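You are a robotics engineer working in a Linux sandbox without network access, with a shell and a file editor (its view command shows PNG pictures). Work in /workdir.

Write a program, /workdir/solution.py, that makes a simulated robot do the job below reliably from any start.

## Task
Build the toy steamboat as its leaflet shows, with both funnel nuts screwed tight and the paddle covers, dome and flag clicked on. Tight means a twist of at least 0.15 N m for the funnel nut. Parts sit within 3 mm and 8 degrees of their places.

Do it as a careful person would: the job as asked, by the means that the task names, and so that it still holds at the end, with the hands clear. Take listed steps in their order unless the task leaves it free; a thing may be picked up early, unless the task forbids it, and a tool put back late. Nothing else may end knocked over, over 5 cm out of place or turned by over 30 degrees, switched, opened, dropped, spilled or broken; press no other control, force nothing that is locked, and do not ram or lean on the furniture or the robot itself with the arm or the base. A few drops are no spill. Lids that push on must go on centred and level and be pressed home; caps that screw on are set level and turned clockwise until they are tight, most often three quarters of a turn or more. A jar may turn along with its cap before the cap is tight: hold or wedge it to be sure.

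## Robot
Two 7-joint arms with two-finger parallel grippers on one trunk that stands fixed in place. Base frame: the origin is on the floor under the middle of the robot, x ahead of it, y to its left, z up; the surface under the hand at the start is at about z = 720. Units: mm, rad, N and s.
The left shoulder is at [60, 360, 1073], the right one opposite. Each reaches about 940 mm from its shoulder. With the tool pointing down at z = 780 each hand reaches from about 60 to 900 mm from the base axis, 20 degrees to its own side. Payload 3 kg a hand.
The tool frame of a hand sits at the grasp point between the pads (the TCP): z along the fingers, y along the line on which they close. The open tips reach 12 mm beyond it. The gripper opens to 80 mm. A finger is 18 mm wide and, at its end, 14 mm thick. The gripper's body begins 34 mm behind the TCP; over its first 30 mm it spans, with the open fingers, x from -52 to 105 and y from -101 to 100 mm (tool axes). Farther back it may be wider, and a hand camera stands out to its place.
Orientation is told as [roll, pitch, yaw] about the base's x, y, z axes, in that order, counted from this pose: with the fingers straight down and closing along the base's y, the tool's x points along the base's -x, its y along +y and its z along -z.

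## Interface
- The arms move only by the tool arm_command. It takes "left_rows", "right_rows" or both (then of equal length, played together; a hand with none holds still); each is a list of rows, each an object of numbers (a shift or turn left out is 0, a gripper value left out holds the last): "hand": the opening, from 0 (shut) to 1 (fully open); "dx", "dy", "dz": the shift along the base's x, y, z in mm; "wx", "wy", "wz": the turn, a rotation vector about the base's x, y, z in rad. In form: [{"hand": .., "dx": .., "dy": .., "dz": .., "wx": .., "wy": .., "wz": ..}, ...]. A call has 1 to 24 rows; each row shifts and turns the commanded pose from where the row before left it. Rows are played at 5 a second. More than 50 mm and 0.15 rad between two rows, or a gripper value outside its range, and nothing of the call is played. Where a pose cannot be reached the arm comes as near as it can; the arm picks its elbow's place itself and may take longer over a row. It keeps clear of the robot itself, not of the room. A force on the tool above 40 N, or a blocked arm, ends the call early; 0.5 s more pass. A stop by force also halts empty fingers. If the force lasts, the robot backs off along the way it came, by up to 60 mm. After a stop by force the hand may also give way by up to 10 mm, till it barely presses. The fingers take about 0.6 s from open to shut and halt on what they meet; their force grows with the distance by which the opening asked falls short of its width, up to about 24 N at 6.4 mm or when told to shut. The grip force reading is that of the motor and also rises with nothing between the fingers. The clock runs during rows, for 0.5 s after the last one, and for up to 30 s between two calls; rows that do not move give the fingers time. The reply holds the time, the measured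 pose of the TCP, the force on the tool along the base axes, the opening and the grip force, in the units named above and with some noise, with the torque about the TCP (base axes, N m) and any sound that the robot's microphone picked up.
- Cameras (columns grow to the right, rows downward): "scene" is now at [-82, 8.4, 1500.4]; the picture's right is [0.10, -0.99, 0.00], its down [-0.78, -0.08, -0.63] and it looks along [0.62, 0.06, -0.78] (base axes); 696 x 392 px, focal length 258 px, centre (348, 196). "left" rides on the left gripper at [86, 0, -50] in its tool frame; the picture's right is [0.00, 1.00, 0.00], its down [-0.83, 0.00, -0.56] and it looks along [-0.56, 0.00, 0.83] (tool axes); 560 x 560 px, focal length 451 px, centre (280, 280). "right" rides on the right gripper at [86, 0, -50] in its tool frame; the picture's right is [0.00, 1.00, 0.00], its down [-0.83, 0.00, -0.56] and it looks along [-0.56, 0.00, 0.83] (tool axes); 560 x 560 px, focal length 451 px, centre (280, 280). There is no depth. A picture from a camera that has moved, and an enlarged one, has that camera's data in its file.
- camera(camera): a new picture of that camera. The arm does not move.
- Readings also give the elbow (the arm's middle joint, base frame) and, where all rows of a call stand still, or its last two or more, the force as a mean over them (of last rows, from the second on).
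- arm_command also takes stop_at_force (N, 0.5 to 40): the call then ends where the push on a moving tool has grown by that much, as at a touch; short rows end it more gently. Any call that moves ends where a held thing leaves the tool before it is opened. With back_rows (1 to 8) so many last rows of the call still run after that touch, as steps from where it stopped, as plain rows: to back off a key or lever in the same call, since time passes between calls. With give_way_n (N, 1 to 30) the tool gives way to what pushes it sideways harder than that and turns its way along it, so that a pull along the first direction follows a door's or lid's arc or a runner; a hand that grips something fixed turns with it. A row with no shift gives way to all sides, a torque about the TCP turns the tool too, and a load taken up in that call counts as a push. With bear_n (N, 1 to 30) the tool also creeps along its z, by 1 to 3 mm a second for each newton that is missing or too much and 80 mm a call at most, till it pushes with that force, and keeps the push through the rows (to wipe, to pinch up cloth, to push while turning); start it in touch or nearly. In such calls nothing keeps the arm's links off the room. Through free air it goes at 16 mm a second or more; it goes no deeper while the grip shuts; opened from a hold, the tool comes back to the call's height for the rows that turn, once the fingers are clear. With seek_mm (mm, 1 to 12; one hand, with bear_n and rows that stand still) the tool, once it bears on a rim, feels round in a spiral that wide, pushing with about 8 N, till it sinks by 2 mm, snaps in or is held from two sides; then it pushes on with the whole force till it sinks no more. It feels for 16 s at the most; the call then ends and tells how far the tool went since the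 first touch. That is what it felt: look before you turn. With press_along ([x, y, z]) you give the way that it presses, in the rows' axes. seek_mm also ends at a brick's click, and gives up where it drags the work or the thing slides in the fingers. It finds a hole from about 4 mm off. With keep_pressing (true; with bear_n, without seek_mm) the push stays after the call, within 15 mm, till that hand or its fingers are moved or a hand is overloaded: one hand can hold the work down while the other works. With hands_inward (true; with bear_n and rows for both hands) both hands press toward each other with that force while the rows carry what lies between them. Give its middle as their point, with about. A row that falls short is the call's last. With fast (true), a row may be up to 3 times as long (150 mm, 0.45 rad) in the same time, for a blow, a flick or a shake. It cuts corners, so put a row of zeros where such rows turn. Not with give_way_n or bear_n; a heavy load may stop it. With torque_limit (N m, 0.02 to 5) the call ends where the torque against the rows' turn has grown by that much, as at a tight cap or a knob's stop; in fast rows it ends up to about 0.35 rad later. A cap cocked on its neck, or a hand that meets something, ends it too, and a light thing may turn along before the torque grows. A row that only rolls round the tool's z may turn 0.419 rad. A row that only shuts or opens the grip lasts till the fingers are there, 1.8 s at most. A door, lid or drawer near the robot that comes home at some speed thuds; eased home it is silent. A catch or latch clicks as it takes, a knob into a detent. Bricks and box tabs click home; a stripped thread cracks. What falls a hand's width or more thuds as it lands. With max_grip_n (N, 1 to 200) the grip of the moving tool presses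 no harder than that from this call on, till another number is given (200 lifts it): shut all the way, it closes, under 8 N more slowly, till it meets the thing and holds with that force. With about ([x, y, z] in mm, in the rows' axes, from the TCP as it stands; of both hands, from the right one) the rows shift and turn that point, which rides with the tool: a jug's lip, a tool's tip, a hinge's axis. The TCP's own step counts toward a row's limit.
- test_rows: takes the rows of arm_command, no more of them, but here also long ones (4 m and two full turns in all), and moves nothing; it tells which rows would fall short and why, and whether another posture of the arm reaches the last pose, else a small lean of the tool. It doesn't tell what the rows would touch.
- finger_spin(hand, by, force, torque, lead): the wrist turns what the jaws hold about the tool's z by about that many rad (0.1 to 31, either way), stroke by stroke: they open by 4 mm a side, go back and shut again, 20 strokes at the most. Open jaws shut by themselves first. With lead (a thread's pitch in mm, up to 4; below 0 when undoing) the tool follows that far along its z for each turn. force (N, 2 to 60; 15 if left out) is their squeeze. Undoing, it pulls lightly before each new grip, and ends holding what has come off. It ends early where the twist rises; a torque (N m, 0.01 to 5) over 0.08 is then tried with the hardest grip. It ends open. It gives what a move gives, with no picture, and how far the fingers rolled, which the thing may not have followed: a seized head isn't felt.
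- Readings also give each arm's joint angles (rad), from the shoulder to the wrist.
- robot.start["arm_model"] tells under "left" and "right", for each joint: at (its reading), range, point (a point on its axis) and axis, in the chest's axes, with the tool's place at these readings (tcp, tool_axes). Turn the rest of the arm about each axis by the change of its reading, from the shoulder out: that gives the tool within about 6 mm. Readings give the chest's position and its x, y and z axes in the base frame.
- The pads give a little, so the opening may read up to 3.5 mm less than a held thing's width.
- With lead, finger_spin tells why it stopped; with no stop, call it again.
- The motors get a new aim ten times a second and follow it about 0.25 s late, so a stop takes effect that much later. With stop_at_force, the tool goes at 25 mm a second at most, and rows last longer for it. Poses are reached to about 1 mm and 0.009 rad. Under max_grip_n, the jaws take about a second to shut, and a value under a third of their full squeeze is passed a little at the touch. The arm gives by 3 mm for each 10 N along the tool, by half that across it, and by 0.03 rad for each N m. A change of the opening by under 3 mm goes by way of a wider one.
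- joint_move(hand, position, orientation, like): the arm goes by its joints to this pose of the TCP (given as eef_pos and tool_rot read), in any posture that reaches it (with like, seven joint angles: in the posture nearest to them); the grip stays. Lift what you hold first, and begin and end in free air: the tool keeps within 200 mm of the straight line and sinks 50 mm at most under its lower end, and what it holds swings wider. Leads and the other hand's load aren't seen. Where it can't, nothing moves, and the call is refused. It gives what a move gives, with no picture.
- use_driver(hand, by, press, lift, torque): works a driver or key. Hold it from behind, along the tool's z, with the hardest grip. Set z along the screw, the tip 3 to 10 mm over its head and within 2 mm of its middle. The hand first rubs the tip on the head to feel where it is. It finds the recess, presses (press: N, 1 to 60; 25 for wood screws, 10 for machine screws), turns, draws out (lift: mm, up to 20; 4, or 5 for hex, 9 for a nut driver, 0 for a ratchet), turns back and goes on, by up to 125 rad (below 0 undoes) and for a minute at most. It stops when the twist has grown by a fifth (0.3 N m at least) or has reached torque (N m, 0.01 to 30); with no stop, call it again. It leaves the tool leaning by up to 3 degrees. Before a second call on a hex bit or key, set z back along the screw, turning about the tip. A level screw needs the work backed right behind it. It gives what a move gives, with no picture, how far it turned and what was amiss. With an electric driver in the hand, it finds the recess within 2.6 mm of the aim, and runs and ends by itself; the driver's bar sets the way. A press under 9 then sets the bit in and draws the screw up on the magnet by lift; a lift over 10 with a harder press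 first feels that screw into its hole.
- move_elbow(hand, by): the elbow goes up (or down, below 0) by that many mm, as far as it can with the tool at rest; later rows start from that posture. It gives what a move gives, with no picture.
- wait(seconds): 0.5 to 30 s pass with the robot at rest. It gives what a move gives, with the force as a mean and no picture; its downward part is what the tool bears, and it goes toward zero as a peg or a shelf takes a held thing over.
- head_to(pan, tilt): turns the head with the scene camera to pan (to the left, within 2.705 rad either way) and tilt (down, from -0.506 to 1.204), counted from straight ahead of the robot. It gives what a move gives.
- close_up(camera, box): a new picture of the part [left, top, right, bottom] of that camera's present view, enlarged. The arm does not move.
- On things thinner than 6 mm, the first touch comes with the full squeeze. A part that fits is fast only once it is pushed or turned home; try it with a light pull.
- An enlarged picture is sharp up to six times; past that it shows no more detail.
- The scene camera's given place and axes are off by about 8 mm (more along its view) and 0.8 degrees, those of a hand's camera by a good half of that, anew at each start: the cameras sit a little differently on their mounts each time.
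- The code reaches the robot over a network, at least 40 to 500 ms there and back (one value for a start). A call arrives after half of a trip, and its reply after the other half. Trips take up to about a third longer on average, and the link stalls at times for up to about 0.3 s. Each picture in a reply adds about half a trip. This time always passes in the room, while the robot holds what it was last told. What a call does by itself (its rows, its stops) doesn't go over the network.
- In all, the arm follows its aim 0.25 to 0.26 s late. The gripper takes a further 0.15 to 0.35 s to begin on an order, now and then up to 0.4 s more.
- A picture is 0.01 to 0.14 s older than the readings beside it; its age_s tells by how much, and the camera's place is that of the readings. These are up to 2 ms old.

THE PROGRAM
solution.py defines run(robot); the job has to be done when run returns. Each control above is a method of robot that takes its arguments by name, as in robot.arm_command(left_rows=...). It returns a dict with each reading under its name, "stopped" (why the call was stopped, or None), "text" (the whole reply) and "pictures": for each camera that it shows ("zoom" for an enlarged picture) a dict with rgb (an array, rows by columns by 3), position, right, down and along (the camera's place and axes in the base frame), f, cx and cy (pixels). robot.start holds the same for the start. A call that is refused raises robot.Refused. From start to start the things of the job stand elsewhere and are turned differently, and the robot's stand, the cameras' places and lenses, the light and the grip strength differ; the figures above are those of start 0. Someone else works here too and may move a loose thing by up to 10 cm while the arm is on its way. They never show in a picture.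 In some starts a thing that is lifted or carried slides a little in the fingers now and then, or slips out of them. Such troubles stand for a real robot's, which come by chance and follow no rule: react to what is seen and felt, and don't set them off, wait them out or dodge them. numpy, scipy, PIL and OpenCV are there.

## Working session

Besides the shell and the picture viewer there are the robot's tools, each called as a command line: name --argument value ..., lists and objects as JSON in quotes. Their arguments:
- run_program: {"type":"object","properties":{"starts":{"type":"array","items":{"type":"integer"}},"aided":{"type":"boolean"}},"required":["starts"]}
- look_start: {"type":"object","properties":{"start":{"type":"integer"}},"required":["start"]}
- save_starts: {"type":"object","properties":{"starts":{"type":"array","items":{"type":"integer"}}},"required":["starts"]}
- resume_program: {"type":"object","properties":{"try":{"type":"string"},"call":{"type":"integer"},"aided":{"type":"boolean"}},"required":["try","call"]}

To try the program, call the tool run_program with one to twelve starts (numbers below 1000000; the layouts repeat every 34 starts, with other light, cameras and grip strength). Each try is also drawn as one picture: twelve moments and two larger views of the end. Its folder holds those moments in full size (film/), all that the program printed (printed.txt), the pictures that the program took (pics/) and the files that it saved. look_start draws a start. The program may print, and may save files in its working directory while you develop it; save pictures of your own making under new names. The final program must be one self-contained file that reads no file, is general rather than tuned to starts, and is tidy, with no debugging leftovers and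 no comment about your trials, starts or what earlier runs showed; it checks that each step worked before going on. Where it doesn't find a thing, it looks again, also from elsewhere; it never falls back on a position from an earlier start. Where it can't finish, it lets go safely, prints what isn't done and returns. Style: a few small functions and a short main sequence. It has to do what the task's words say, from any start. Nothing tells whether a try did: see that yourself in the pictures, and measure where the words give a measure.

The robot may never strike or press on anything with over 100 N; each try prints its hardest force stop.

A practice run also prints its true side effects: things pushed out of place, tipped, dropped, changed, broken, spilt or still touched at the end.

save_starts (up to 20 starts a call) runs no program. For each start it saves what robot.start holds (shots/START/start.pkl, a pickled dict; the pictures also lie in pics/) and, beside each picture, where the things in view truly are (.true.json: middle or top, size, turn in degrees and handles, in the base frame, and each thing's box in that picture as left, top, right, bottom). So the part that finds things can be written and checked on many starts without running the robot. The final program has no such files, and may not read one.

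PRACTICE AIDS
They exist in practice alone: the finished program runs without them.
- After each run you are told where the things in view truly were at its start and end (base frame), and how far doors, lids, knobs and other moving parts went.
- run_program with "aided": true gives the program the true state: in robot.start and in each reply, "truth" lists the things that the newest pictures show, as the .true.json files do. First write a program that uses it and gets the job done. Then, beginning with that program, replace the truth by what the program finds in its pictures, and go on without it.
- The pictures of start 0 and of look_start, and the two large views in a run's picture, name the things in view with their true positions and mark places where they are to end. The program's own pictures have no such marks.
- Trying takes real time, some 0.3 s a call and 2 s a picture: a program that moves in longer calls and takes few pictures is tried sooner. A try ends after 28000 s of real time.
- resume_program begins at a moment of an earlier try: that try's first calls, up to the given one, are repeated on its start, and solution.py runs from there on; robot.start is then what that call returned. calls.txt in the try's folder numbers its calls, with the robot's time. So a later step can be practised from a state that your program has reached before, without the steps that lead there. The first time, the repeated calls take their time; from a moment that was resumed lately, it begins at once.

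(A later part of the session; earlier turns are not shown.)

View /workdir/runs/017_start3/film.png

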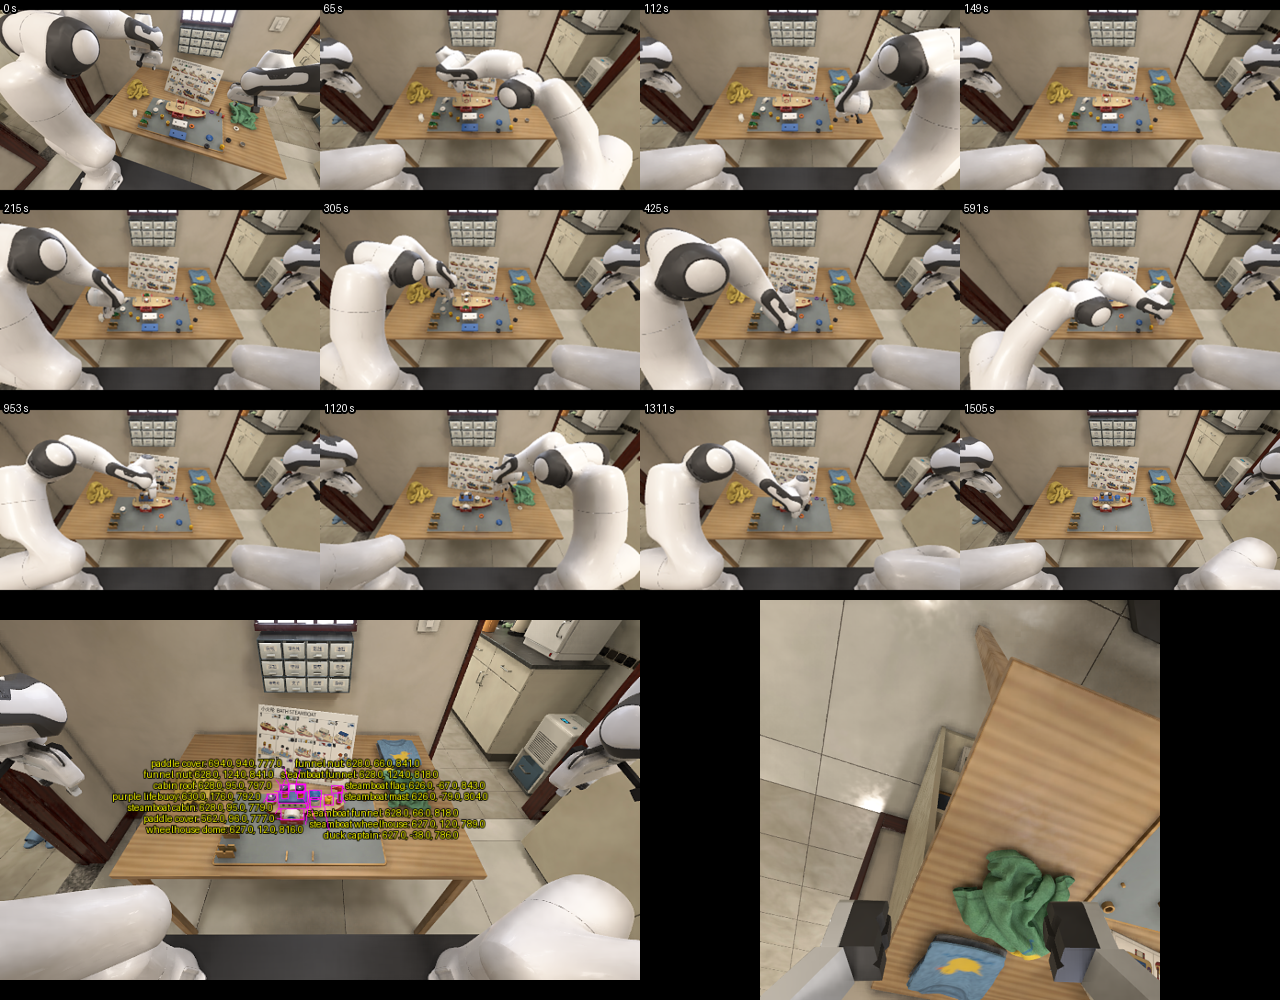

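```bash
cd /workdir && ls -la --time-style=full-iso runs/017_start*/log.txt; for s in 0 4; do echo "#### $s"; grep -v "^   #" runs/017_start$s/log.txt | grep -v "INSPECT.*OK" | cut -c1-150 | awk 'c[$0]++<2' | head -90; done
```

```text
-rw-r--r-- 1 agent agent  88889 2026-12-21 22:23:21.759569494 +0000 runs/017_start0/log.txt
-rw-r--r-- 1 agent agent 165443 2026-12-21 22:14:12.051550549 +0000 runs/017_start14/log.txt
-rw-r--r-- 1 agent agent  85051 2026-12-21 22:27:52.031578809 +0000 runs/017_start19/log.txt
-rw-r--r-- 1 agent agent  41478 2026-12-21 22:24:36.515572070 +0000 runs/017_start3/log.txt
-rw-r--r-- 1 agent agent  43554 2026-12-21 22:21:59.331566653 +0000 runs/017_start4/log.txt
-rw-r--r-- 1 agent agent 121152 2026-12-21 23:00:25.771646143 +0000 runs/017_start6/log.txt
#### 0
survey: cabin 30 -133 t0; roof 35 -218 t0; wheelhouse -188 -269 t16; cover -238 -74 t0; cover -331 -122 t0; wheel -210 -209 t90; wheel -210 -129 t90; 
calib right 0.65 [628.0 95.4 764.1 | 0.1 0.1 -90] [ 3.1 -3.3 -6.8] 0.9992 [1.12, 1.11, 1.18]
calib left 0.64 [627.8 95.5 763.5 | -0.0 0.1 -90] [0.7 3.7 8.1] 1.0010 [0.89, 0.89, 0.97]
== seat 0 ballast after call 30 cpu 30
 refit ballast  [209.3 -197.3 -37.1 | -0.0 0.0 -3] moved 2.2 sup 0.52 sc 0.75 0.62 img 0
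 in hand ballast slip [-2.4 -0.0 0.2 | -0.2 -0.4 -0] sup 0.55 sc 0.32 img 1
== seat 1 paddle wheel after call 51 cpu 37
 refit paddle wheel  [-210.6 -207.2 -7.0 | 90.0 -0.0 -2] moved 2.9 sup 0.54 sc 0.77 0.84 img 3
 in hand paddle wheel slip [-0.1 -0.0 -1.4 | -0.1 0.0 -0] sup 0.55 sc 0.62 img 4
== seat 2 paddle wheel after call 78 cpu 42
 refit paddle wheel  [-210.3 -127.1 -7.2 | 90.0 0.1 -1] moved 3.0 sup 0.56 sc 0.77 0.82 img 6
 in hand paddle wheel slip [-3.9 0.0 -1.2 | -0.1 -8.7 -0] sup 0.57 sc 0.57 img 7
PRINT the paddle wheel sits askew in the fingers
 refit paddle wheel  [-218.6 31.6 -12.7 | 45.8 77.5 97] moved 2.5 sup 0.58 sc 0.80 0.89 img 8
 in hand paddle wheel slip [0.3 -0.0 -1.3 | -0.6 0.8 0] sup 0.66 sc 0.74 img 9
== seat 3 paddle cover after call 118 cpu 49
 refit paddle cover  [-238.0 -73.5 -35.3 | 0.0 -0.0 4] moved 0.9 sup 0.67 sc 0.76 0.37 img 11
PRINT the left arm did not arrive: stopped in row 9 (left hand): the held thing left the tool; the commanded pose is now the measured one
PRINT the paddle cover slipped out of the fingers
survey: cabin 30 -133 t0; roof 35 -218 t0; wheelhouse -189 -269 t16; cover -185 -45 t1; cover -331 -122 t0; dome 279 -206 t4; funnel -361 -234 t0; fun
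 refit paddle cover  [-185.9 -44.2 -35.1 | 0.0 -0.0 -177] moved 2.2 sup 0.64 sc 0.45 0.27 img 12
 in hand paddle cover slip [0.2 -0.3 -0.1 | 0.1 -0.4 0] sup 0.71 sc 0.00 img 13
== seat 4 paddle cover after call 161 cpu 73
 refit paddle cover  [-331.2 -121.8 -44.2 | 0.0 0.0 68] moved 1.1 sup 0.61 sc 0.77 0.43 img 15
 in hand paddle cover slip [-0.4 0.0 -0.6 | 0.2 0.2 0] sup 0.71 sc 0.00 img 16
== seat 5 cabin after call 188 cpu 78
 refit cabin  [29.5 -132.9 -34.8 | 0.0 -0.0 2] moved 0.9 sup 0.59 sc 0.88 0.91 img 18
 in hand cabin slip [-0.1 -0.1 -0.3 | 0.1 0.0 0] sup 0.73 sc 0.58 img 19
== seat 6 roof after call 210 cpu 85
 refit roof  [34.4 -217.2 -28.2 | 0.5 -0.5 -0] moved 1.5 sup 0.70 sc 0.89 0.92 img 21
 in hand roof slip [-0.1 -0.2 -0.8 | -0.8 0.6 0] sup 0.75 sc 0.88 img 22
== seat 7 funnel after call 235 cpu 90
 refit funnel  [-361.3 -233.5 -44.6 | 0.0 0.0 9] moved 1.7 sup 0.71 sc 0.92 0.66 img 24
 in hand funnel slip [0.3 0.1 -0.4 | 0.1 0.4 -0] sup 0.71 sc 0.55 img 25
== seat 8 funnel after call 259 cpu 94
 refit funnel  [-55.6 -266.9 -44.8 | 0.0 0.0 10] moved 1.5 sup 0.69 sc 0.83 0.70 img 27
 in hand funnel slip [-0.2 -0.2 -0.9 | 0.1 0.6 -0] sup 0.71 sc 0.70 img 28
== seat 9 funnel nut after call 280 cpu 98
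 refit funnel nut  [-90.9 -148.7 -36.2 | -0.0 -0.0 5] moved 1.7 sup 0.61 sc 0.08 0.07 img 30
 in hand funnel nut slip [-0.2 -0.2 -0.1 | 0.0 0.2 0] sup 0.68 sc 0.53 img 31
== seat 10 funnel nut after call 307 cpu 109
 refit funnel nut  [220.5 -251.3 -37.9 | 31.1 0.3 -4] moved 2.7 sup 0.63 sc 0.63 0.44 img 33
 refit funnel nut  [220.4 -251.1 -37.6 | 31.5 -0.2 -6] moved 1.3 sup 0.62 sc 0.09 0.44 img 34
 in hand funnel nut slip [1.1 0.2 -1.9 | -0.1 -0.6 -0] sup 0.62 sc 0.55 img 35
== seat 11 wheelhouse after call 339 cpu 115
 refit wheelhouse  [-189.2 -262.6 -40.6 | 15.0 0.6 1] moved 2.1 sup 0.59 sc 0.37 0.48 img 37
 in hand wheelhouse slip [0.1 -0.4 -1.2 | -0.1 0.6 -0] sup 0.62 sc 0.35 img 38
== seat 12 duck after call 360 cpu 121
 refit duck  [304.4 233.1 -43.9 | 0.0 0.0 -175] moved 71.4 sup 0.35 sc 0.00 0.83 img 40
PRINT there is no way to grasp the duck
PRINT no hand gets over the duck
PRINT no hand gets over the duck
FAILED seat 12
== seat 13 mast after call 640 cpu 158
 refit mast  [284.9 51.9 -35.1 | 0.0 -0.0 -4] moved 1.3 sup 0.56 sc 0.59 0.58 img 41
 in hand mast slip [2.1 -0.3 -1.2 | -0.4 0.2 0] sup 0.65 sc 0.69 img 42
== seat 14 dome after call 661 cpu 162
 refit dome  [280.5 -202.3 -35.8 | 0.0 -0.0 88] moved 4.8 sup 0.50 sc 0.72 0.84 img 44
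 in hand dome slip [0.6 -0.2 -0.7 | 0.0 1.4 0] sup 0.54 sc 0.65 img 45
== seat 15 flag after call 684 cpu 167
 refit flag  [377.7 -227.5 -44.5 | 0.0 -0.0 73] moved 1.7 sup 0.66 sc 0.86 0.91 img 47
 in hand flag slip [0.8 -0.1 0.6 | -0.3 -0.5 -5] sup 0.62 sc 0.79 img 48
== seat 16 orange lifebuoy after call 712 cpu 171
 refit orange lifebuoy  [120.6 -208.3 -36.2 | 0.0 -0.0 1] moved 1.4 sup 0.55 sc 0.80 0.87 img 50
PRINT the hand met something on its way to the orange lifebuoy
 refit orange lifebuoy  [120.7 -208.4 -35.7 | 0.0 -0.0 3] moved 0.6 sup 0.56 sc 0.80 0.80 img 51
 in hand orange lifebuoy slip [-0.4 0.1 0.1 | -0.5 -0.9 0] sup 0.54 sc 0.75 img 52
== seat 17 white lifebuoy after call 743 cpu 187
 refit white lifebuoy  [437.2 -183.5 -44.4 | 0.0 -0.0 -96] moved 3.8 sup 0.48 sc 0.89 0.82 img 54
 in hand white lifebuoy slip [0.4 -0.2 0.6 | -0.3 -0.1 -0] sup 0.50 sc 0.01 img 55
== seat 18 purple lifebuoy after call 769 cpu 195
 refit purple lifebuoy  [400.9 -61.8 -43.9 | 0.0 -0.0 -0] moved 1.2 sup 0.58 sc 0.83 0.75 img 57
 in hand purple lifebuoy slip [1.5 -0.3 -1.0 | 0.0 -0.8 -0] sup 0.57 sc 0.63 img 58
PRINT Not done: duck
end cpu 203
#### 4
survey: cabin 30 -133 t0; roof 35 -217 t0; wheelhouse -99 -138 t0; cover -353 -217 t0; cover -235 10 t0; wheel -210 -209 t90; wheel -210 -129 t90; dom
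calib right 0.64 [628.1 45.0 764.2 | -0.0 0.1 -90] [ 4.6  2.2 -4.7] 0.9995 [1.02, 1.03, 1.1]
calib left 0.64 [627.9 44.9 764.5 | -0.2 -0.0 -90] [-0.9  3.9  9. ] 1.0008 [0.92, 0.89, 0.92]
== seat 0 ballast after call 30 cpu 27
 refit ballast  [397.1 -225.5 -43.8 | 0.0 -0.0 -9] moved 2.1 sup 0.53 sc 0.72 0.78 img 0
 in hand ballast slip [-0.5 0.1 0.3 | -0.0 -0.7 0] sup 0.53 sc 0.34 img 1
== seat 1 paddle wheel after call 52 cpu 35
 refit paddle wheel  [-210.7 -207.5 -6.7 | 90.0 -0.0 5] moved 2.3 sup 0.60 sc 0.68 0.76 img 3
 in hand paddle wheel slip [-0.0 -0.2 -0.6 | -0.1 0.1 0] sup 0.58 sc 0.72 img 4
== seat 2 paddle wheel after call 75 cpu 40
 refit paddle wheel  [-210.7 -127.5 -6.7 | 90.0 0.3 -2] moved 2.3 sup 0.59 sc 0.76 0.79 img 6
 in hand paddle wheel slip [2.8 0.2 0.2 | -0.3 9.2 0] sup 0.54 sc 0.65 img 7
PRINT the paddle wheel sits askew in the fingers
 refit paddle wheel  [-158.8 31.1 -12.6 | -78.1 44.7 73] moved 1.7 sup 0.57 sc 0.83 0.88 img 8
 in hand paddle wheel slip [-4.1 0.0 -0.7 | -1.0 -8.9 0] sup 0.59 sc 0.60 img 9
PRINT the paddle wheel sits askew in the fingers
 refit paddle wheel  [-160.3 31.3 -12.6 | -79.0 43.0 99] moved 2.2 sup 0.55 sc 0.88 0.78 img 10
 in hand paddle wheel slip [-3.7 -0.2 -1.1 | 0.0 -8.9 -0] sup 0.56 sc 0.64 img 11
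 refit paddle wheel  [-156.2 49.8 -12.4 | 90.0 0.7 -2] moved 4.0 sup 0.55 sc 0.79 0.88 img 12
 in hand paddle wheel slip [-0.1 0.0 -1.7 | 0.4 -0.4 -0] sup 0.64 sc 0.75 img 13
== seat 3 paddle cover after call 166 cpu 53
 refit paddle cover  [-354.0 -216.6 -43.5 | 0.0 0.0 132] moved 1.1 sup 0.62 sc 0.70 0.55 img 15
 in hand paddle cover slip [0.0 0.1 0.5 | -0.2 -1.0 -0] sup 0.71 sc 0.00 img 16
== seat 4 paddle cover after call 191 cpu 58
 refit paddle cover  [-236.1 10.3 -34.8 | 0.0 0.0 96] moved 0.2 sup 0.67 sc 0.81 0.48 img 18
 in hand paddle cover slip [-0.2 -0.0 0.4 | 0.3 0.4 -0] sup 0.73 sc 0.00 img 19
== seat 5 cabin after call 215 cpu 62
 refit cabin  [30.5 -133.1 -35.5 | 0.0 -0.0 2] moved 0.8 sup 0.72 sc 0.93 0.88 img 21
 in hand cabin slip [0.5 0.1 -0.5 | 0.2 -0.2 -0] sup 0.67 sc 0.16 img 22
== seat 6 roof after call 238 cpu 69
 refit roof  [35.7 -217.2 -28.0 | 0.0 0.0 0] moved 1.4 sup 0.75 sc 0.93 0.93 img 24
 in hand roof slip [0.3 0.1 -1.2 | 0.3 0.0 -0] sup 0.75 sc 0.92 img 25
== seat 7 funnel after call 264 cpu 73
 refit funnel  [-203.2 -64.9 -34.8 | 0.0 0.0 4] moved 0.6 sup 0.69 sc 0.77 0.63 img 27
 in hand funnel slip [-0.2 -0.3 0.7 | 0.1 0.0 0] sup 0.72 sc 0.51 img 28
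== seat 8 funnel after call 287 cpu 78
 refit funnel  [-314.2 -100.1 -44.2 | -0.0 0.0 -2] moved 0.9 sup 0.70 sc 0.73 0.80 img 30
 in hand funnel slip [-0.2 -0.1 0.5 | -0.2 0.5 0] sup 0.70 sc 0.67 img 31
== seat 9 funnel nut after call 309 cpu 82
 refit funnel nut  [201.2 -144.2 -36.6 | -0.0 0.0 0] moved 2.2 sup 0.65 sc 0.20 0.41 img 33
 in hand funnel nut slip [0.7 0.1 -0.7 | -0.0 0.5 0] sup 0.65 sc 0.51 img 34
== seat 10 funnel nut after call 334 cpu 87
 refit funnel nut  [132.4 -173.3 -36.4 | -0.0 0.0 1] moved 1.8 sup 0.64 sc 0.05 0.20 img 36
 in hand funnel nut slip [-0.2 -0.5 -0.0 | -0.1 0.7 0] sup 0.63 sc 0.52 img 37
== seat 11 wheelhouse after call 361 cpu 91
 refit wheelhouse  [-100.4 -137.8 -35.6 | -0.0 -0.0 -9] moved 1.4 sup 0.56 sc 0.65 0.84 img 39
 in hand wheelhouse slip [0.1 -0.2 -4.6 | 0.0 -0.5 -0] sup 0.56 sc 0.17 img 40
 in hand wheelhouse slip [0.3 0.0 0.1 | -0.1 0.0 -0] sup 0.56 sc 0.20 img 41
== seat 12 duck after call 391 cpu 99
 refit duck  [143.4 -114.6 -34.8 | 0.0 0.0 -61] moved 0.4 sup 0.55 sc 0.79 0.71 img 43
 in hand duck slip [-0.1 0.1 0.1 | -0.2 -0.3 0] sup 0.61 sc 0.74 img 44
== seat 13 mast after call 417 cpu 103
 refit mast  [284.3 53.0 -35.7 | -0.0 0.0 -7] moved 2.3 sup 0.46 sc 0.53 0.55 img 46
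 in hand mast slip [1.4 0.3 -2.0 | -0.2 -0.2 0] sup 0.62 sc 0.70 img 47
== seat 14 dome after call 438 cpu 106
 refit dome  [271.8 -146.1 -36.6 | -0.7 2.3 -4] moved 3.3 sup 0.53 sc 0.89 0.82 img 49
PRINT the dome could not be picked up
 refit dome  [290.0 -68.8 -34.9 | -0.9 -3.8 174] moved 79.2 sup 0.60 sc 0.74 0.66 img 50
 refit dome  [288.8 -67.3 -36.5 | 0.1 3.8 178] moved 3.2 sup 0.54 sc 0.87 0.83 img 51
 in hand dome slip [1.0 0.3 -2.7 | 0.2 4.9 -0] sup 0.54 sc 0.69 img 52
== seat 15 flag after call 482 cpu 115
 refit flag  [241.5 39.2 -35.9 | -0.0 0.0 -75] moved 2.1 sup 0.60 sc 0.83 0.87 img 54
 in hand flag slip [1.0 0.2 -0.4 | 0.1 1.2 -2] sup 0.58 sc 0.74 img 55
== seat 16 orange lifebuoy after call 507 cpu 119
 refit orange lifebuoy  [361.6 -164.1 -45.1 | -0.0 -0.0 1] moved 2.9 sup 0.60 sc 0.94 0.95 img 57
 in hand orange lifebuoy slip [-0.3 0.1 -1.3 | 0.2 -0.0 -0] sup 0.55 sc 0.73 img 58
== seat 17 white lifebuoy after call 529 cpu 126
 refit white lifebuoy  [-74.1 -197.3 -35.1 | -0.0 -0.0 6] moved 1.0 sup 0.48 sc 0.85 0.87 img 60
 in hand white lifebuoy slip [-0.5 0.2 0.4 | -0.0 0.0 0] sup 0.56 sc 0.11 img 61
== seat 18 purple lifebuoy after call 549 cpu 133
 refit purple lifebuoy  [413.5 -81.4 -45.1 | 0.0 -0.0 -3] moved 3.0 sup 0.60 sc 0.85 0.86 img 63
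 in hand purple lifebuoy slip [0.6 0.1 -1.2 | -0.2 -0.7 0] sup 0.48 sc 0.71 img 64
PRINT The steamboat is built.
end cpu 144
```

```bash
cd /workdir && for s in 6; do echo "#### $s"; grep -v "^   #" runs/017_start$s/log.txt | cut -c1-170 | awk 'c[$0]++<2' | head -130; done
```

```text
#### 6
survey: cabin 30 -133 t0; roof 34 -218 t0; wheelhouse -145 -244 t0; cover -264 -54 t10; cover -215 30 t0; wheel -210 -209 t90; wheel -210 -129 t90; dome 299 -110 t1; funn
calib right 0.61 [628.4 95.4 764.3 | 0.1 -0.1 -90] [ 5.8 -2.3  1.3] 1.0003 [1.17, 1.18, 1.3]
calib left 0.42 [628.4 95.1 764.0 | -0.2 0.1 -90] [1.6 1.2 5.5] 1.0006 [0.53, 0.53, 0.53]
== seat 0 ballast after call 30 cpu 30
 refit ballast  [271.5 -262.9 -30.9 | 89.8 -5.3 -10] moved 1.8 sup 0.44 sc 0.39 0.52 img 0
 refit ballast  [240.0 -209.4 -35.2 | -0.0 -0.0 180] moved 0.7 sup 0.55 sc 0.64 0.67 img 1
 in hand ballast slip [0.2 0.3 -0.2 | -0.1 -0.8 0] sup 0.60 sc 0.49 img 2
 INSPECT ballast OK off [-0.3  0.1  0.2] astray 0.17 sup 0.58 sc 0.69 0.76 img 3
== seat 1 paddle wheel after call 71 cpu 48
 refit paddle wheel  [-209.4 -208.9 -6.8 | 90.0 -0.4 -4] moved 1.9 sup 0.56 sc 0.66 0.67 img 4
 in hand paddle wheel slip [1.8 0.3 -2.3 | 0.3 -0.0 -0] sup 0.54 sc 0.76 img 5
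 INSPECT paddle wheel OK off [-1.9  0.4 -0.7] astray 0.84 sup 0.59 sc 0.45 0.24 img 6
== seat 2 paddle wheel after call 99 cpu 53
 refit paddle wheel  [-209.7 -129.0 -6.8 | 90.0 -0.4 8] moved 1.7 sup 0.57 sc 0.73 0.67 img 7
 in hand paddle wheel slip [2.2 0.1 -1.2 | -0.0 0.6 0] sup 0.57 sc 0.83 img 8
 INSPECT paddle wheel BAD [-2.0 -65.8 -7.3 | 89.8 0.4 0] off [-2.1  0.2 -1.6] astray 1.04 sup 0.62 sc 0.50 0.34 img 9
PRINT the paddle wheel does not sit right
 refit paddle wheel  [-2.1 -65.6 -7.6 | 90.0 0.4 2] moved 0.3 sup 0.58 sc 0.31 0.53 img 10
 in hand paddle wheel slip [-1.3 0.3 1.3 | 0.3 -10.5 -0] sup 0.58 sc 0.77 img 11
PRINT the paddle wheel sits askew in the fingers
 refit paddle wheel  [162.1 -210.1 -14.4 | 90.0 -2.0 -31] moved 2.8 sup 0.54 sc 0.86 0.82 img 12
 in hand paddle wheel slip [1.8 0.3 -3.6 | -0.5 -0.4 0] sup 0.57 sc 0.70 img 13
 INSPECT paddle wheel BAD [-2.1 -65.6 -7.5 | 89.8 -0.2 -0] off [-2.3  0.5 -1.7] astray 1.17 sup 0.59 sc 0.50 0.42 img 14
PRINT the paddle wheel does not sit right
 refit paddle wheel  [-2.2 -65.4 -7.6 | 90.0 0.0 12] moved 0.2 sup 0.59 sc 0.39 0.58 img 15
 in hand paddle wheel slip [2.3 0.3 0.1 | 0.5 -0.1 -0] sup 0.56 sc 0.78 img 16
 INSPECT paddle wheel BAD [-2.0 -66.0 -7.2 | 90.2 -0.1 0] off [-2.1 -0.  -1.5] astray 1.03 sup 0.58 sc 0.59 0.50 img 17
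 refit paddle wheel  [-2.2 -65.8 -7.4 | 90.0 -0.3 -3] moved 0.3 sup 0.58 sc 0.46 0.48 img 18
 in hand paddle wheel slip [2.1 0.6 0.2 | 0.8 -0.5 -0] sup 0.61 sc 0.84 img 19
 INSPECT paddle wheel OK off [-1.9 -0.3 -1.3] astray 0.92 sup 0.59 sc 0.57 0.54 img 20
== seat 3 paddle cover after call 223 cpu 72
 refit paddle cover LOST [-262.7 -54.5 -36.4 | 0.2 -10.3 -172] moved 0.0 sup 0.30 sc 0.00 0.00 img 21
PRINT the paddle cover is no longer where it was
survey: cabin 30 -133 t0; roof 34 -218 t0; wheelhouse -145 -244 t0; cover -264 -54 t10; cover -215 30 t0; dome 299 -110 t1; funnel -303 -194 t0; funnel -302 -128 t0; nut 
 refit paddle cover LOST [-262.8 -54.5 -36.4 | 0.3 -10.3 -172] moved 0.0 sup 0.31 sc 0.00 0.00 img 22
PRINT the paddle cover is no longer where it was
survey: cabin 30 -133 t0; roof 35 -217 t0; cover 124 238 t74; dome 300 -110 t0; funnel 317 165 t0; nut -109 -122 t0; nut 297 10 t0; mast 285 52 t1; orange 409 -166 t0; wh
PRINT no hand gets over the paddle cover
survey: cabin 30 -133 t0; roof 34 -218 t0; wheelhouse -145 -244 t0; cover -214 29 t0; dome 299 -110 t1; nut 298 10 t1; nut -109 -120 t0; mast 286 52 t0; white  210 -139 t
 refit paddle cover  [-216.0 30.0 -35.0 | -0.0 -0.0 146] moved 1.1 sup 0.53 sc 0.00 0.00 img 23
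 in hand paddle cover slip [0.0 0.6 -0.8 | -0.0 2.1 -1] sup 0.61 sc 0.00 img 24
 INSPECT paddle cover OK off [-1.2 -0.3  0.5] astray 0.54 sup 0.38 sc 0.00 0.00 img 25
== seat 4 paddle cover after call 325 cpu 202
survey: cabin 30 -133 t0; roof 34 -218 t0; wheelhouse -145 -244 t0; cover -264 -54 t10; dome 299 -110 t1; funnel -302 -128 t0; funnel -303 -194 t0; nut 298 10 t0; nut -10
 refit paddle cover LOST [-262.8 -54.5 -36.4 | 0.3 -10.2 -172] moved 0.0 sup 0.36 sc 0.00 0.00 img 26
survey: cabin 30 -133 t0; roof 35 -217 t0; wheelhouse 110 265 t75; cover 117 196 t74; dome 299 -110 t0; duck 317 162 t0; nut -110 -122 t0; nut 297 10 t0; mast 285 51 t1; 
PRINT no hand gets over the paddle cover
FAILED seat 4
== seat 5 cabin after call 640 cpu 284
 refit cabin  [30.1 -133.1 -35.4 | 0.0 -0.0 2] moved 0.7 sup 0.70 sc 0.91 0.88 img 27
 in hand cabin slip [0.1 -0.2 0.1 | -0.0 -0.0 0] sup 0.67 sc 0.36 img 28
 INSPECT cabin OK off [-0.3  0.2  0.2] astray 0.16 sup 0.64 sc 0.81 0.70 img 29
== seat 6 roof after call 664 cpu 292
 refit roof  [35.1 -217.0 -27.7 | 0.0 0.0 0] moved 1.0 sup 0.73 sc 0.91 0.92 img 30
 in hand roof slip [0.3 0.1 0.4 | -0.6 0.1 0] sup 0.73 sc 0.88 img 31
 INSPECT roof OK off [0.5 0.1 0.7] astray 0.35 sup 0.73 sc 0.86 0.88 img 32
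== seat 7 funnel after call 689 cpu 297
survey: wheelhouse -145 -244 t0; dome 299 -110 t0; duck 319 164 t0; nut 298 10 t0; nut -109 -120 t0; mast 286 52 t0; white  210 -139 t0 MISSING ['paddle cover', 'funnel',
survey: cover 125 216 t80; dome 299 -110 t0; duck 317 162 t0; nut -109 -121 t0; nut 297 10 t0; mast 285 51 t1; orange 409 -166 t0; white  210 -139 t0; purple 400 -226 t0;
survey: wheelhouse -145 -244 t0; cover -437 -84 t137; dome 299 -110 t0; nut 298 10 t0; nut -109 -120 t0; mast 286 52 t0; white  210 -139 t0 MISSING ['funnel', 'duck', 'or
PRINT the funnel is not in sight
survey: wheelhouse 110 265 t75; dome 300 -110 t0; funnel -301 -128 t0; duck 317 162 t0; nut -109 -121 t0; nut 297 10 t0; mast 285 51 t1; orange 409 -166 t0; white  211 -1
 refit funnel  [-301.9 -129.2 -44.0 | 0.0 0.0 -5] moved 0.4 sup 0.68 sc 0.59 0.64 img 33
 in hand funnel slip [0.7 0.3 -0.3 | 0.1 0.0 -0] sup 0.68 sc 0.47 img 34
 INSPECT funnel OK off [ 0.  -0.1  1.1] astray 0.43 sup 0.66 sc 0.34 0.44 img 35
== seat 8 funnel after call 777 cpu 437
survey: wheelhouse -145 -244 t0; dome 299 -110 t0; duck 319 164 t0; nut 298 10 t0; nut -109 -120 t0; mast 286 52 t0; orange 410 -166 t0; white  210 -139 t0; purple 401 -2
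survey: cover 124 238 t74; dome 300 -110 t0; duck 317 162 t0; nut -109 -122 t0; nut 297 10 t0; mast 285 51 t0; orange 409 -165 t0; white  210 -138 t0; purple 400 -226 t0;
survey: dome 299 -110 t1; duck 319 164 t0; nut 298 10 t0; nut -109 -120 t0; mast 286 52 t0; orange 410 -166 t0; white  210 -139 t0; purple 401 -227 t0; flag 358 71 t0 MIS
PRINT the funnel is not in sight
survey: wheelhouse 110 263 t75; dome 300 -110 t0; funnel 317 165 t0; nut -109 -122 t0; nut 297 10 t0; mast 285 51 t1; orange 409 -165 t0; purple 400 -226 t0; flag 356 70 
 refit funnel LOST [317.3 165.7 -43.9 | -0.1 -0.2 0] moved 0.0 sup 0.10 sc 0.30 0.37 img 36
PRINT the funnel is no longer where it was
survey: dome 299 -110 t1; duck 319 164 t0; nut -109 -120 t0; nut 298 10 t0; mast 286 52 t0; orange 410 -166 t0; white  210 -139 t0; purple 401 -228 t0; flag 358 71 t0 MIS
survey: cover 123 218 t74; dome 300 -110 t0; funnel -302 -195 t0; duck 317 162 t0; nut -109 -122 t0; nut 297 10 t0; mast 285 51 t1; orange 409 -166 t0; purple 401 -226 t0
 refit funnel  [-302.2 -194.9 -44.3 | 0.0 0.0 -176] moved 0.5 sup 0.63 sc 0.62 0.52 img 37
 in hand funnel slip [-0.1 0.3 -0.1 | -0.0 0.5 -0] sup 0.69 sc 0.47 img 38
 INSPECT funnel OK off [ 0.9 -0.   0.3] astray 0.36 sup 0.66 sc 0.47 0.53 img 39
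== seat 9 funnel nut after call 912 cpu 639
 refit funnel nut  [-109.4 -120.5 -36.2 | -0.0 -0.0 4] moved 2.2 sup 0.64 sc 0.32 0.32 img 40
 in hand funnel nut slip [0.9 0.3 -1.6 | 0.1 0.7 0] sup 0.65 sc 0.49 img 41
 INSPECT funnel nut OK off [-0.5 -1.1  0.4] astray 0.52 sup 0.60 sc 0.72 0.35 img 42
== seat 10 funnel nut after call 941 cpu 644
 refit funnel nut  [297.2 10.7 -35.4 | -0.0 -0.0 2] moved 0.7 sup 0.58 sc 0.57 0.26 img 43
 in hand funnel nut slip [0.5 -0.3 -0.0 | -0.4 0.5 -0] sup 0.65 sc 0.52 img 44
 INSPECT funnel nut OK off [-0.2 -1.5  0.4] astray 0.65 sup 0.53 sc 0.74 0.72 img 45
== seat 11 wheelhouse after call 965 cpu 649
survey: wheelhouse -145 -244 t0; cover -265 -54 t10; dome 299 -110 t0; duck 319 164 t0; mast 286 52 t0; orange 410 -166 t0; white  210 -139 t0; purple 401 -227 t0; flag 3
 refit wheelhouse  [-144.7 -243.0 -36.0 | 0.0 0.0 -6] moved 1.7 sup 0.54 sc 0.80 0.88 img 46
 in hand wheelhouse slip [-0.0 -0.1 -0.3 | -0.1 0.1 -0] sup 0.57 sc 0.24 img 47
 INSPECT wheelhouse OK off [-0.2  0.4  0.1] astray 0.18 sup 0.52 sc 0.75 0.73 img 48
== seat 12 duck after call 998 cpu 670
 refit duck  [319.5 162.3 -43.2 | 0.0 0.0 -163] moved 3.5 sup 0.56 sc 0.85 0.64 img 49
 in hand duck slip [-0.3 -0.3 0.4 | -0.5 -0.9 0] sup 0.58 sc 0.73 img 50
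 INSPECT duck BAD [134.7 -2.1 0.7 | 0.2 -0.6 -0] off [ 2.7 -2.3  1. ] astray 1.46 sup 0.50 sc 0.78 0.78 img 51
PRINT the duck does not sit right
 refit duck  [134.2 -2.1 1.1 | -0.0 0.0 0] moved 0.5 sup 0.48 sc 0.76 0.72 img 52
 in hand duck slip [-0.7 -0.1 0.9 | 0.5 -0.1 -0] sup 0.61 sc 0.70 img 53
 INSPECT duck OK off [ 2.1 -1.1  1.4] astray 1.09 sup 0.49 sc 0.77 0.77 img 54
== seat 13 mast after call 1048 cpu 678
 refit mast  [285.1 51.7 -35.2 | -0.0 0.0 6] moved 1.3 sup 0.53 sc 0.57 0.55 img 55
 in hand mast slip [2.6 -0.6 -1.7 | 0.3 1.2 0] sup 0.67 sc 0.73 img 56
 INSPECT mast BAD [174.3 -3.8 0.7 | 0.0 0.0 127] off [ 1.3 -3.8  0.7] astray 1.64 sup 0.51 sc 0.49 0.45 img 57
PRINT the mast does not sit right
 refit mast  [174.6 -4.0 1.1 | 0.0 -0.0 126] moved 0.5 sup 0.52 sc 0.39 0.41 img 58
 in hand mast slip [0.0 -0.3 -1.0 | 0.6 -1.2 -0] sup 0.56 sc 0.61 img 59
 INSPECT mast BAD [175.1 -2.2 0.7 | 0.1 0.2 179] off [ 2.3 -2.4  0.8] astray 1.37 sup 0.52 sc 0.43 0.46 img 60
PRINT the mast does not sit right
 refit mast  [175.1 -2.4 0.5 | -0.0 0.0 176] moved 0.3 sup 0.53 sc 0.46 0.51 img 61
 in hand mast slip [3.1 -0.5 -2.0 | 0.1 0.5 0] sup 0.65 sc 0.73 img 62
 INSPECT mast BAD [174.8 -2.0 0.7 | -0.1 0.0 120] off [ 1.8 -2.   0.8] astray 1.15 sup 0.53 sc 0.52 0.36 img 63
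 refit mast  [175.2 -2.2 1.1 | -0.0 0.0 126] moved 0.6 sup 0.54 sc 0.51 0.45 img 64
 in hand mast slip [1.2 -0.5 -1.5 | 0.5 -0.8 0] sup 0.63 sc 0.65 img 65
 INSPECT mast OK off [ 1.5 -1.1  0.8] astray 0.82 sup 0.55 sc 0.49 0.56 img 66
== seat 14 dome after call 1148 cpu 696
 refit dome  [300.1 -109.1 -35.1 | -0.6 -2.5 -0] moved 1.4 sup 0.53 sc 0.83 0.80 img 67
 in hand dome slip [0.1 -0.1 -0.7 | -0.5 0.4 -0] sup 0.56 sc 0.70 img 68
 INSPECT dome OK off [ 2.2 -1.4 -0.1] astray 1.05 sup 0.47 sc 0.52 0.66 img 69
== seat 15 flag after call 1171 cpu 701
 refit flag  [359.8 59.5 -43.9 | 0.0 -0.0 -74] moved 1.9 sup 0.55 sc 0.59 0.92 img 70
 in hand flag slip [1.6 -0.3 -0.7 | -0.1 -0.1 -0] sup 0.54 sc 0.78 img 71
 INSPECT flag OK off [ 1.9 -0.8  0.8] astray 0.89 sup 0.53 sc 0.75 0.77 img 72
== seat 16 orange lifebuoy after call 1194 cpu 705
 refit orange lifebuoy  [409.4 -166.1 -44.0 | 0.0 -0.0 1] moved 1.4 sup 0.56 sc 0.94 0.83 img 73
 in hand orange lifebuoy slip [0.3 -0.5 -0.3 | -0.2 -0.9 -0] sup 0.54 sc 0.70 img 74
 INSPECT orange lifebuoy OK off [ 1.8 -0.5 -0.3] astray 0.75 sup 0.49 sc 0.63 0.63 img 75
== seat 17 white lifebuoy after call 1217 cpu 713
 refit white lifebuoy  [210.1 -138.1 -35.0 | 0.0 0.0 -6] moved 1.2 sup 0.44 sc 0.89 0.88 img 76
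 in hand white lifebuoy slip [-0.3 -0.2 0.8 | 0.4 -0.9 -0] sup 0.45 sc 0.14 img 77
 INSPECT white lifebuoy OK off [ 0.8 -1.1  0.3] astray 0.54 sup 0.41 sc 0.46 0.62 img 78
```

```bash
cd /workdir && for s in 14 19; do echo "#### $s"; grep -v "^   #" runs/017_start$s/log.txt | cut -c1-150 | awk 'c[$0]++<2' | grep -v "in hand.*\(cabin\|roof\|cover\|ballast\)" | head -110; done
```

```text
#### 14
survey: cabin 299 -231 t0; roof 34 -218 t0; wheelhouse -130 -149 t0; cover -226 -40 t0; cover -232 77 t0; wheel -210 -129 t90; wheel -210 -209 t90; do
calib right 0.66 [628.1 -4.9 763.8 | -0.0 0.1 -90] [ 1.6 -3.8 -6.3] 0.9993 [1.09, 1.04, 1.11]
calib left 0.63 [628.0 -5.0 764.5 | -0.2 0.1 -90] [-0.5 -0.1 12.1] 1.0014 [1.11, 1.12, 1.21]
== seat 0 ballast after call 30 cpu 22
 refit ballast  [-122.6 -254.9 -39.9 | 26.0 1.9 -1] moved 3.8 sup 0.51 sc 0.78 0.80 img 0
 INSPECT ballast OK off [-0.5 -0.2  0.2] astray 0.24 sup 0.56 sc 0.75 0.82 img 2
== seat 1 paddle wheel after call 53 cpu 33
 refit paddle wheel  [-209.8 -128.4 -6.8 | 90.5 -0.0 -8] moved 1.9 sup 0.56 sc 0.61 0.85 img 3
 in hand paddle wheel slip [-0.0 0.1 2.6 | -0.1 0.4 -0] sup 0.61 sc 0.71 img 4
PRINT the paddle wheel sits askew in the fingers
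 refit paddle wheel  [-209.6 -208.7 -6.8 | 90.3 -0.2 -9] moved 2.0 sup 0.50 sc 0.64 0.86 img 5
 in hand paddle wheel slip [-3.2 0.4 1.9 | -0.3 -9.3 0] sup 0.62 sc 0.74 img 6
PRINT the paddle wheel sits askew in the fingers
 refit paddle wheel  [239.2 -109.8 -14.5 | 77.9 45.0 40] moved 4.3 sup 0.52 sc 0.87 0.81 img 7
 in hand paddle wheel slip [-0.1 0.5 -3.3 | -0.6 -0.2 -0] sup 0.58 sc 0.70 img 8
 INSPECT paddle wheel OK off [-0.2  0.  -1.5] astray 0.61 sup 0.63 sc 0.52 0.54 img 9
== seat 2 paddle wheel after call 116 cpu 44
 refit paddle wheel  [-55.0 -147.6 -12.2 | 28.0 -85.5 -131] moved 23.8 sup 0.49 sc 0.64 0.70 img 10
 refit paddle wheel  [-54.2 -147.0 -13.3 | 28.9 -85.2 -132] moved 2.5 sup 0.55 sc 0.78 0.77 img 11
PRINT the hand met something on its way to the paddle wheel
 refit paddle wheel  [-54.8 -147.0 -13.3 | 28.1 -85.5 -143] moved 2.4 sup 0.53 sc 0.69 0.91 img 12
PRINT the hand met something on its way to the paddle wheel
 refit paddle wheel  [-54.3 -147.4 -12.9 | 28.3 -85.4 -139] moved 2.0 sup 0.57 sc 0.71 0.84 img 13
 refit paddle wheel  [-54.2 -146.9 -13.0 | 28.9 -85.2 -139] moved 2.1 sup 0.52 sc 0.82 0.74 img 14
 in hand paddle wheel slip [-3.0 0.6 1.6 | -0.9 -9.2 1] sup 0.65 sc 0.75 img 15
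 refit paddle wheel  [240.8 -106.5 -14.9 | 0.4 -90.0 -145] moved 7.5 sup 0.56 sc 0.84 0.86 img 16
 in hand paddle wheel slip [2.2 0.4 0.4 | -0.6 -0.3 -0] sup 0.65 sc 0.66 img 17
 in hand paddle wheel slip [0.2 -0.2 0.1 | 0.2 0.3 0] sup 0.63 sc 0.67 img 18
 INSPECT paddle wheel BAD [2.7 -67.2 -7.4 | 90.7 -0.2 -0] off [ 2.7 -1.5 -1.7] astray 1.42 sup 0.55 sc 0.45 0.71 img 19
PRINT the paddle wheel does not sit right
 refit paddle wheel  [3.0 -67.5 -7.6 | 90.0 -0.6 -15] moved 0.4 sup 0.58 sc 0.76 0.48 img 20
 in hand paddle wheel slip [0.3 -0.0 4.1 | 0.2 0.4 -0] sup 0.62 sc 0.69 img 21
 refit paddle wheel  [240.5 -108.3 -14.1 | -0.2 -89.1 -158] moved 2.3 sup 0.52 sc 0.80 0.79 img 22
 in hand paddle wheel slip [-2.6 0.3 -0.1 | -0.1 -9.6 -0] sup 0.66 sc 0.69 img 23
 refit paddle wheel  [242.8 -108.5 -14.3 | 77.7 46.8 82] moved 2.9 sup 0.53 sc 0.84 0.73 img 24
 in hand paddle wheel slip [-1.3 0.3 -2.2 | -0.9 0.4 -0] sup 0.63 sc 0.76 img 25
 INSPECT paddle wheel OK off [ 1.1 -0.  -1.7] astray 0.79 sup 0.58 sc 0.45 0.64 img 26
== seat 3 paddle cover after call 265 cpu 68
 refit paddle cover  [-227.2 -40.7 -35.1 | -0.4 -0.7 150] moved 0.5 sup 0.64 sc 0.65 0.34 img 27
 INSPECT paddle cover OK off [0.3 0.4 0.4] astray 0.26 sup 0.61 sc 0.38 0.73 img 29
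== seat 4 paddle cover after call 286 cpu 72
 refit paddle cover  [-233.8 76.3 -35.0 | -0.5 -0.7 -30] moved 1.5 sup 0.64 sc 0.76 0.40 img 30
 INSPECT paddle cover OK off [ 0.3 -0.9 -0.3] astray 0.39 sup 0.59 sc 0.54 0.79 img 32
== seat 5 cabin after call 309 cpu 76
 refit cabin  [299.0 -229.8 -35.8 | 0.0 -0.0 92] moved 2.0 sup 0.73 sc 0.93 0.92 img 33
 INSPECT cabin OK off [ 0.1 -1.2  0.4] astray 0.53 sup 0.66 sc 0.74 0.81 img 35
== seat 6 roof after call 335 cpu 82
 refit roof  [34.9 -216.9 -27.8 | 0.0 0.0 0] moved 1.4 sup 0.75 sc 0.94 0.94 img 36
 INSPECT roof OK off [-0.1 -0.6  1. ] astray 0.46 sup 0.73 sc 0.85 0.88 img 38
== seat 7 funnel after call 362 cpu 87
 refit funnel  [169.7 -247.8 -33.6 | 90.0 -0.8 12] moved 3.3 sup 0.68 sc 0.85 0.89 img 39
 in hand funnel slip [-1.7 0.1 0.9 | 0.1 -0.7 0] sup 0.67 sc 0.58 img 40
PRINT the left arm did not arrive: it fell short
PRINT no hand gets over the funnel
PRINT no hand gets over the funnel
FAILED seat 7
== seat 8 funnel after call 662 cpu 200
FAILED seat 8
== seat 9 funnel nut after call 961 cpu 308
PRINT the left arm did not arrive: it fell short
PRINT no hand gets over the funnel nut
PRINT no hand gets over the funnel nut
FAILED seat 9
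PRINT Not done: funnel, funnel, funnel nut, funnel nut, wheelhouse, duck, mast, dome, flag, orange lifebuoy, white lifebuoy, purple lifebuoy
end cpu 338
#### 19
survey: cabin 30 -133 t0; roof 35 -218 t0; wheelhouse -325 -77 t89; cover -342 -127 t0; cover -214 101 t12; wheel -210 -129 t90; wheel -210 -209 t90; 
calib right 0.63 [627.5 -4.7 764.5 | 0.0 0.2 -90] [-1.4 -1.6  5.3] 1.0006 [1.0, 1.0, 1.05]
calib left 0.65 [627.8 -4.9 763.7 | -0.0 0.1 -90] [ 2.8  2.  -5.9] 0.9990 [0.88, 0.85, 0.89]
== seat 0 ballast after call 30 cpu 36
 refit ballast  [404.8 -145.2 -44.6 | -0.4 -1.1 -6] moved 1.9 sup 0.61 sc 0.78 0.76 img 0
 INSPECT ballast OK off [-0.4  0.2  0.3] astray 0.22 sup 0.55 sc 0.74 0.70 img 2
== seat 1 paddle wheel after call 55 cpu 42
 refit paddle wheel  [-210.3 -128.3 -6.9 | 90.0 0.3 7] moved 2.0 sup 0.51 sc 0.68 0.68 img 3
 in hand paddle wheel slip [1.5 -0.1 -1.5 | 0.5 0.3 -0] sup 0.61 sc 0.71 img 4
 INSPECT paddle wheel OK off [ 0.   0.1 -0.1] astray 0.04 sup 0.60 sc 0.52 0.41 img 5
== seat 2 paddle wheel after call 83 cpu 46
 refit paddle wheel  [-209.7 -208.6 -5.9 | 90.0 -0.2 5] moved 1.3 sup 0.53 sc 0.69 0.79 img 6
 in hand paddle wheel slip [0.3 -0.5 -0.9 | 0.5 -0.4 0] sup 0.57 sc 0.69 img 7
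 INSPECT paddle wheel OK off [ 0.7 -1.  -0.5] astray 0.50 sup 0.58 sc 0.68 0.62 img 8
== seat 3 paddle cover after call 109 cpu 50
 refit paddle cover  [-342.0 -127.9 -44.7 | 0.0 -0.0 -5] moved 1.1 sup 0.58 sc 0.79 0.76 img 9
PRINT there is no way to grasp the paddle cover
 refit paddle cover  [-215.6 99.0 -36.0 | -10.5 0.2 -97] moved 1.1 sup 0.68 sc 0.01 0.08 img 10
 INSPECT paddle cover OK off [-0.1  0.3  1.5] astray 0.63 sup 0.66 sc 0.50 0.89 img 12
== seat 4 paddle cover after call 139 cpu 56
 refit paddle cover  [-342.3 -127.9 -44.4 | 0.0 -0.0 -5] moved 0.5 sup 0.61 sc 0.72 0.63 img 13
PRINT there is no way to grasp the paddle cover
 refit paddle cover  [-342.4 -128.1 -44.2 | 0.0 -0.0 -5] moved 0.3 sup 0.59 sc 0.75 0.57 img 14
 refit paddle cover  [-342.2 -127.9 -44.5 | 0.0 -0.0 -5] moved 0.6 sup 0.59 sc 0.71 0.65 img 15
 refit paddle cover  [-342.4 -128.0 -44.2 | 0.0 0.0 -5] moved 0.3 sup 0.59 sc 0.70 0.72 img 16
 refit paddle cover  [-342.5 -128.0 -44.0 | 0.0 0.0 -5] moved 0.1 sup 0.60 sc 0.81 0.74 img 17
 refit paddle cover  [-342.3 -128.0 -44.1 | 0.0 -0.0 -5] moved 0.3 sup 0.57 sc 0.59 0.61 img 18
 refit paddle cover  [-342.2 -128.2 -44.3 | 0.0 -0.0 -5] moved 0.3 sup 0.59 sc 0.74 0.67 img 19
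 refit paddle cover  [-342.2 -128.0 -44.2 | 0.0 -0.0 -5] moved 0.2 sup 0.58 sc 0.83 0.65 img 20
 refit paddle cover  [-342.5 -127.9 -44.2 | 0.0 -0.0 -5] moved 0.3 sup 0.58 sc 0.66 0.60 img 21
 refit paddle cover  [-342.2 -127.9 -44.5 | 0.0 -0.0 -5] moved 0.6 sup 0.57 sc 0.68 0.61 img 22
 refit paddle cover  [-342.4 -128.1 -43.7 | 0.0 0.0 -5] moved 0.5 sup 0.57 sc 0.79 0.56 img 23
 refit paddle cover  [-342.4 -128.2 -44.0 | 0.0 0.0 -5] moved 0.4 sup 0.58 sc 0.69 0.61 img 24
FAILED seat 4
== seat 5 cabin after call 210 cpu 77
 refit cabin  [30.5 -132.7 -35.5 | -0.0 0.0 2] moved 1.3 sup 0.71 sc 0.92 0.26 img 25
 INSPECT cabin OK off [-1.1 -1.1  0.6] astray 0.67 sup 0.63 sc 0.59 0.81 img 27
== seat 6 roof after call 232 cpu 84
 refit roof  [35.4 -216.8 -27.9 | -0.0 0.0 -0] moved 1.5 sup 0.77 sc 0.91 0.94 img 28
 INSPECT roof OK off [-0.7 -0.5  1.3] astray 0.62 sup 0.75 sc 0.86 0.84 img 30
== seat 7 funnel after call 261 cpu 89
 refit funnel  [124.6 -263.6 -44.8 | 0.0 -0.0 -178] moved 1.9 sup 0.71 sc 0.89 0.92 img 31
 in hand funnel slip [1.0 -0.2 -1.1 | 0.1 0.3 0] sup 0.67 sc 0.50 img 32
 INSPECT funnel OK off [-0.2 -0.8  1.2] astray 0.58 sup 0.68 sc 0.63 0.63 img 33
== seat 8 funnel after call 292 cpu 93
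 refit funnel  [-93.0 -159.3 -34.9 | 0.0 -0.0 -91] moved 0.5 sup 0.70 sc 0.82 0.79 img 34
 in hand funnel slip [0.9 -0.3 -0.8 | -0.5 0.4 0] sup 0.68 sc 0.68 img 35
 INSPECT funnel OK off [-0.2 -0.5  1.5] astray 0.63 sup 0.70 sc 0.62 0.51 img 36
== seat 9 funnel nut after call 317 cpu 97
 refit funnel nut  [328.5 -121.8 -38.3 | 0.0 29.4 85] moved 2.5 sup 0.68 sc 0.52 0.44 img 37
 in hand funnel nut slip [-0.4 -0.0 -0.3 | 0.3 -0.0 0] sup 0.64 sc 0.51 img 38
 INSPECT funnel nut OK off [ 1.6 -0.6  0.9] astray 0.76 sup 0.59 sc 0.79 0.78 img 39
== seat 10 funnel nut after call 347 cpu 102
 refit funnel nut  [-67.7 -243.8 -36.8 | 0.0 0.0 -0] moved 2.3 sup 0.62 sc 0.21 0.50 img 40
 in hand funnel nut slip [0.4 -0.0 -0.9 | 0.1 0.5 -0] sup 0.67 sc 0.51 img 41
 INSPECT funnel nut OK off [ 1.5 -0.5  0.8] astray 0.71 sup 0.64 sc 0.86 0.75 img 42
== seat 11 wheelhouse after call 381 cpu 106
 refit wheelhouse  [-301.4 -74.2 -25.7 | 9.6 -89.5 -87] moved 1.2 sup 0.57 sc 0.63 0.00 img 43
PRINT the left arm did not arrive: it fell short
PRINT no hand gets over the wheelhouse
PRINT no hand gets over the wheelhouse
FAILED seat 11
== seat 12 duck after call 1208 cpu 275
 refit duck  [343.2 8.9 -32.4 | 24.7 86.6 -61] moved 4.1 sup 0.66 sc 0.85 0.92 img 44
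PRINT there is no way to grasp the duck
 refit duck  [343.0 8.7 -32.7 | 24.1 86.7 -61] moved 3.6 sup 0.67 sc 0.86 0.90 img 45
PRINT there is no way to grasp the duck
 refit duck  [343.2 8.6 -32.4 | 24.3 86.7 -61] moved 3.2 sup 0.67 sc 0.86 0.90 img 46
 refit duck  [343.2 8.5 -32.1 | 24.4 86.6 -61] moved 2.9 sup 0.66 sc 0.87 0.91 img 47
 refit duck  [343.1 8.7 -32.3 | 24.5 86.6 -61] moved 3.3 sup 0.66 sc 0.87 0.92 img 48
 refit duck  [343.0 8.7 -32.4 | 24.4 86.6 -61] moved 3.4 sup 0.68 sc 0.88 0.91 img 49
 refit duck  [343.2 8.7 -32.3 | 24.4 86.6 -61] moved 3.2 sup 0.67 sc 0.88 0.91 img 50
 refit duck  [343.2 8.4 -31.9 | 24.5 86.6 -61] moved 2.9 sup 0.67 sc 0.86 0.91 img 51
 refit duck  [343.4 8.5 -31.6 | 24.6 86.6 -61] moved 2.6 sup 0.68 sc 0.85 0.92 img 52
 refit duck  [343.4 8.7 -32.2 | 24.6 86.6 -60] moved 3.1 sup 0.67 sc 0.86 0.92 img 53
 refit duck  [343.2 8.6 -32.2 | 24.5 86.6 -61] moved 3.2 sup 0.67 sc 0.87 0.89 img 54
 refit duck  [343.2 8.7 -32.4 | 24.3 86.6 -61] moved 3.3 sup 0.66 sc 0.87 0.90 img 55
FAILED seat 12
PRINT Not done: paddle cover, wheelhouse, duck, mast, dome, flag, orange lifebuoy, white lifebuoy, purple lifebuoy
end cpu 289
```

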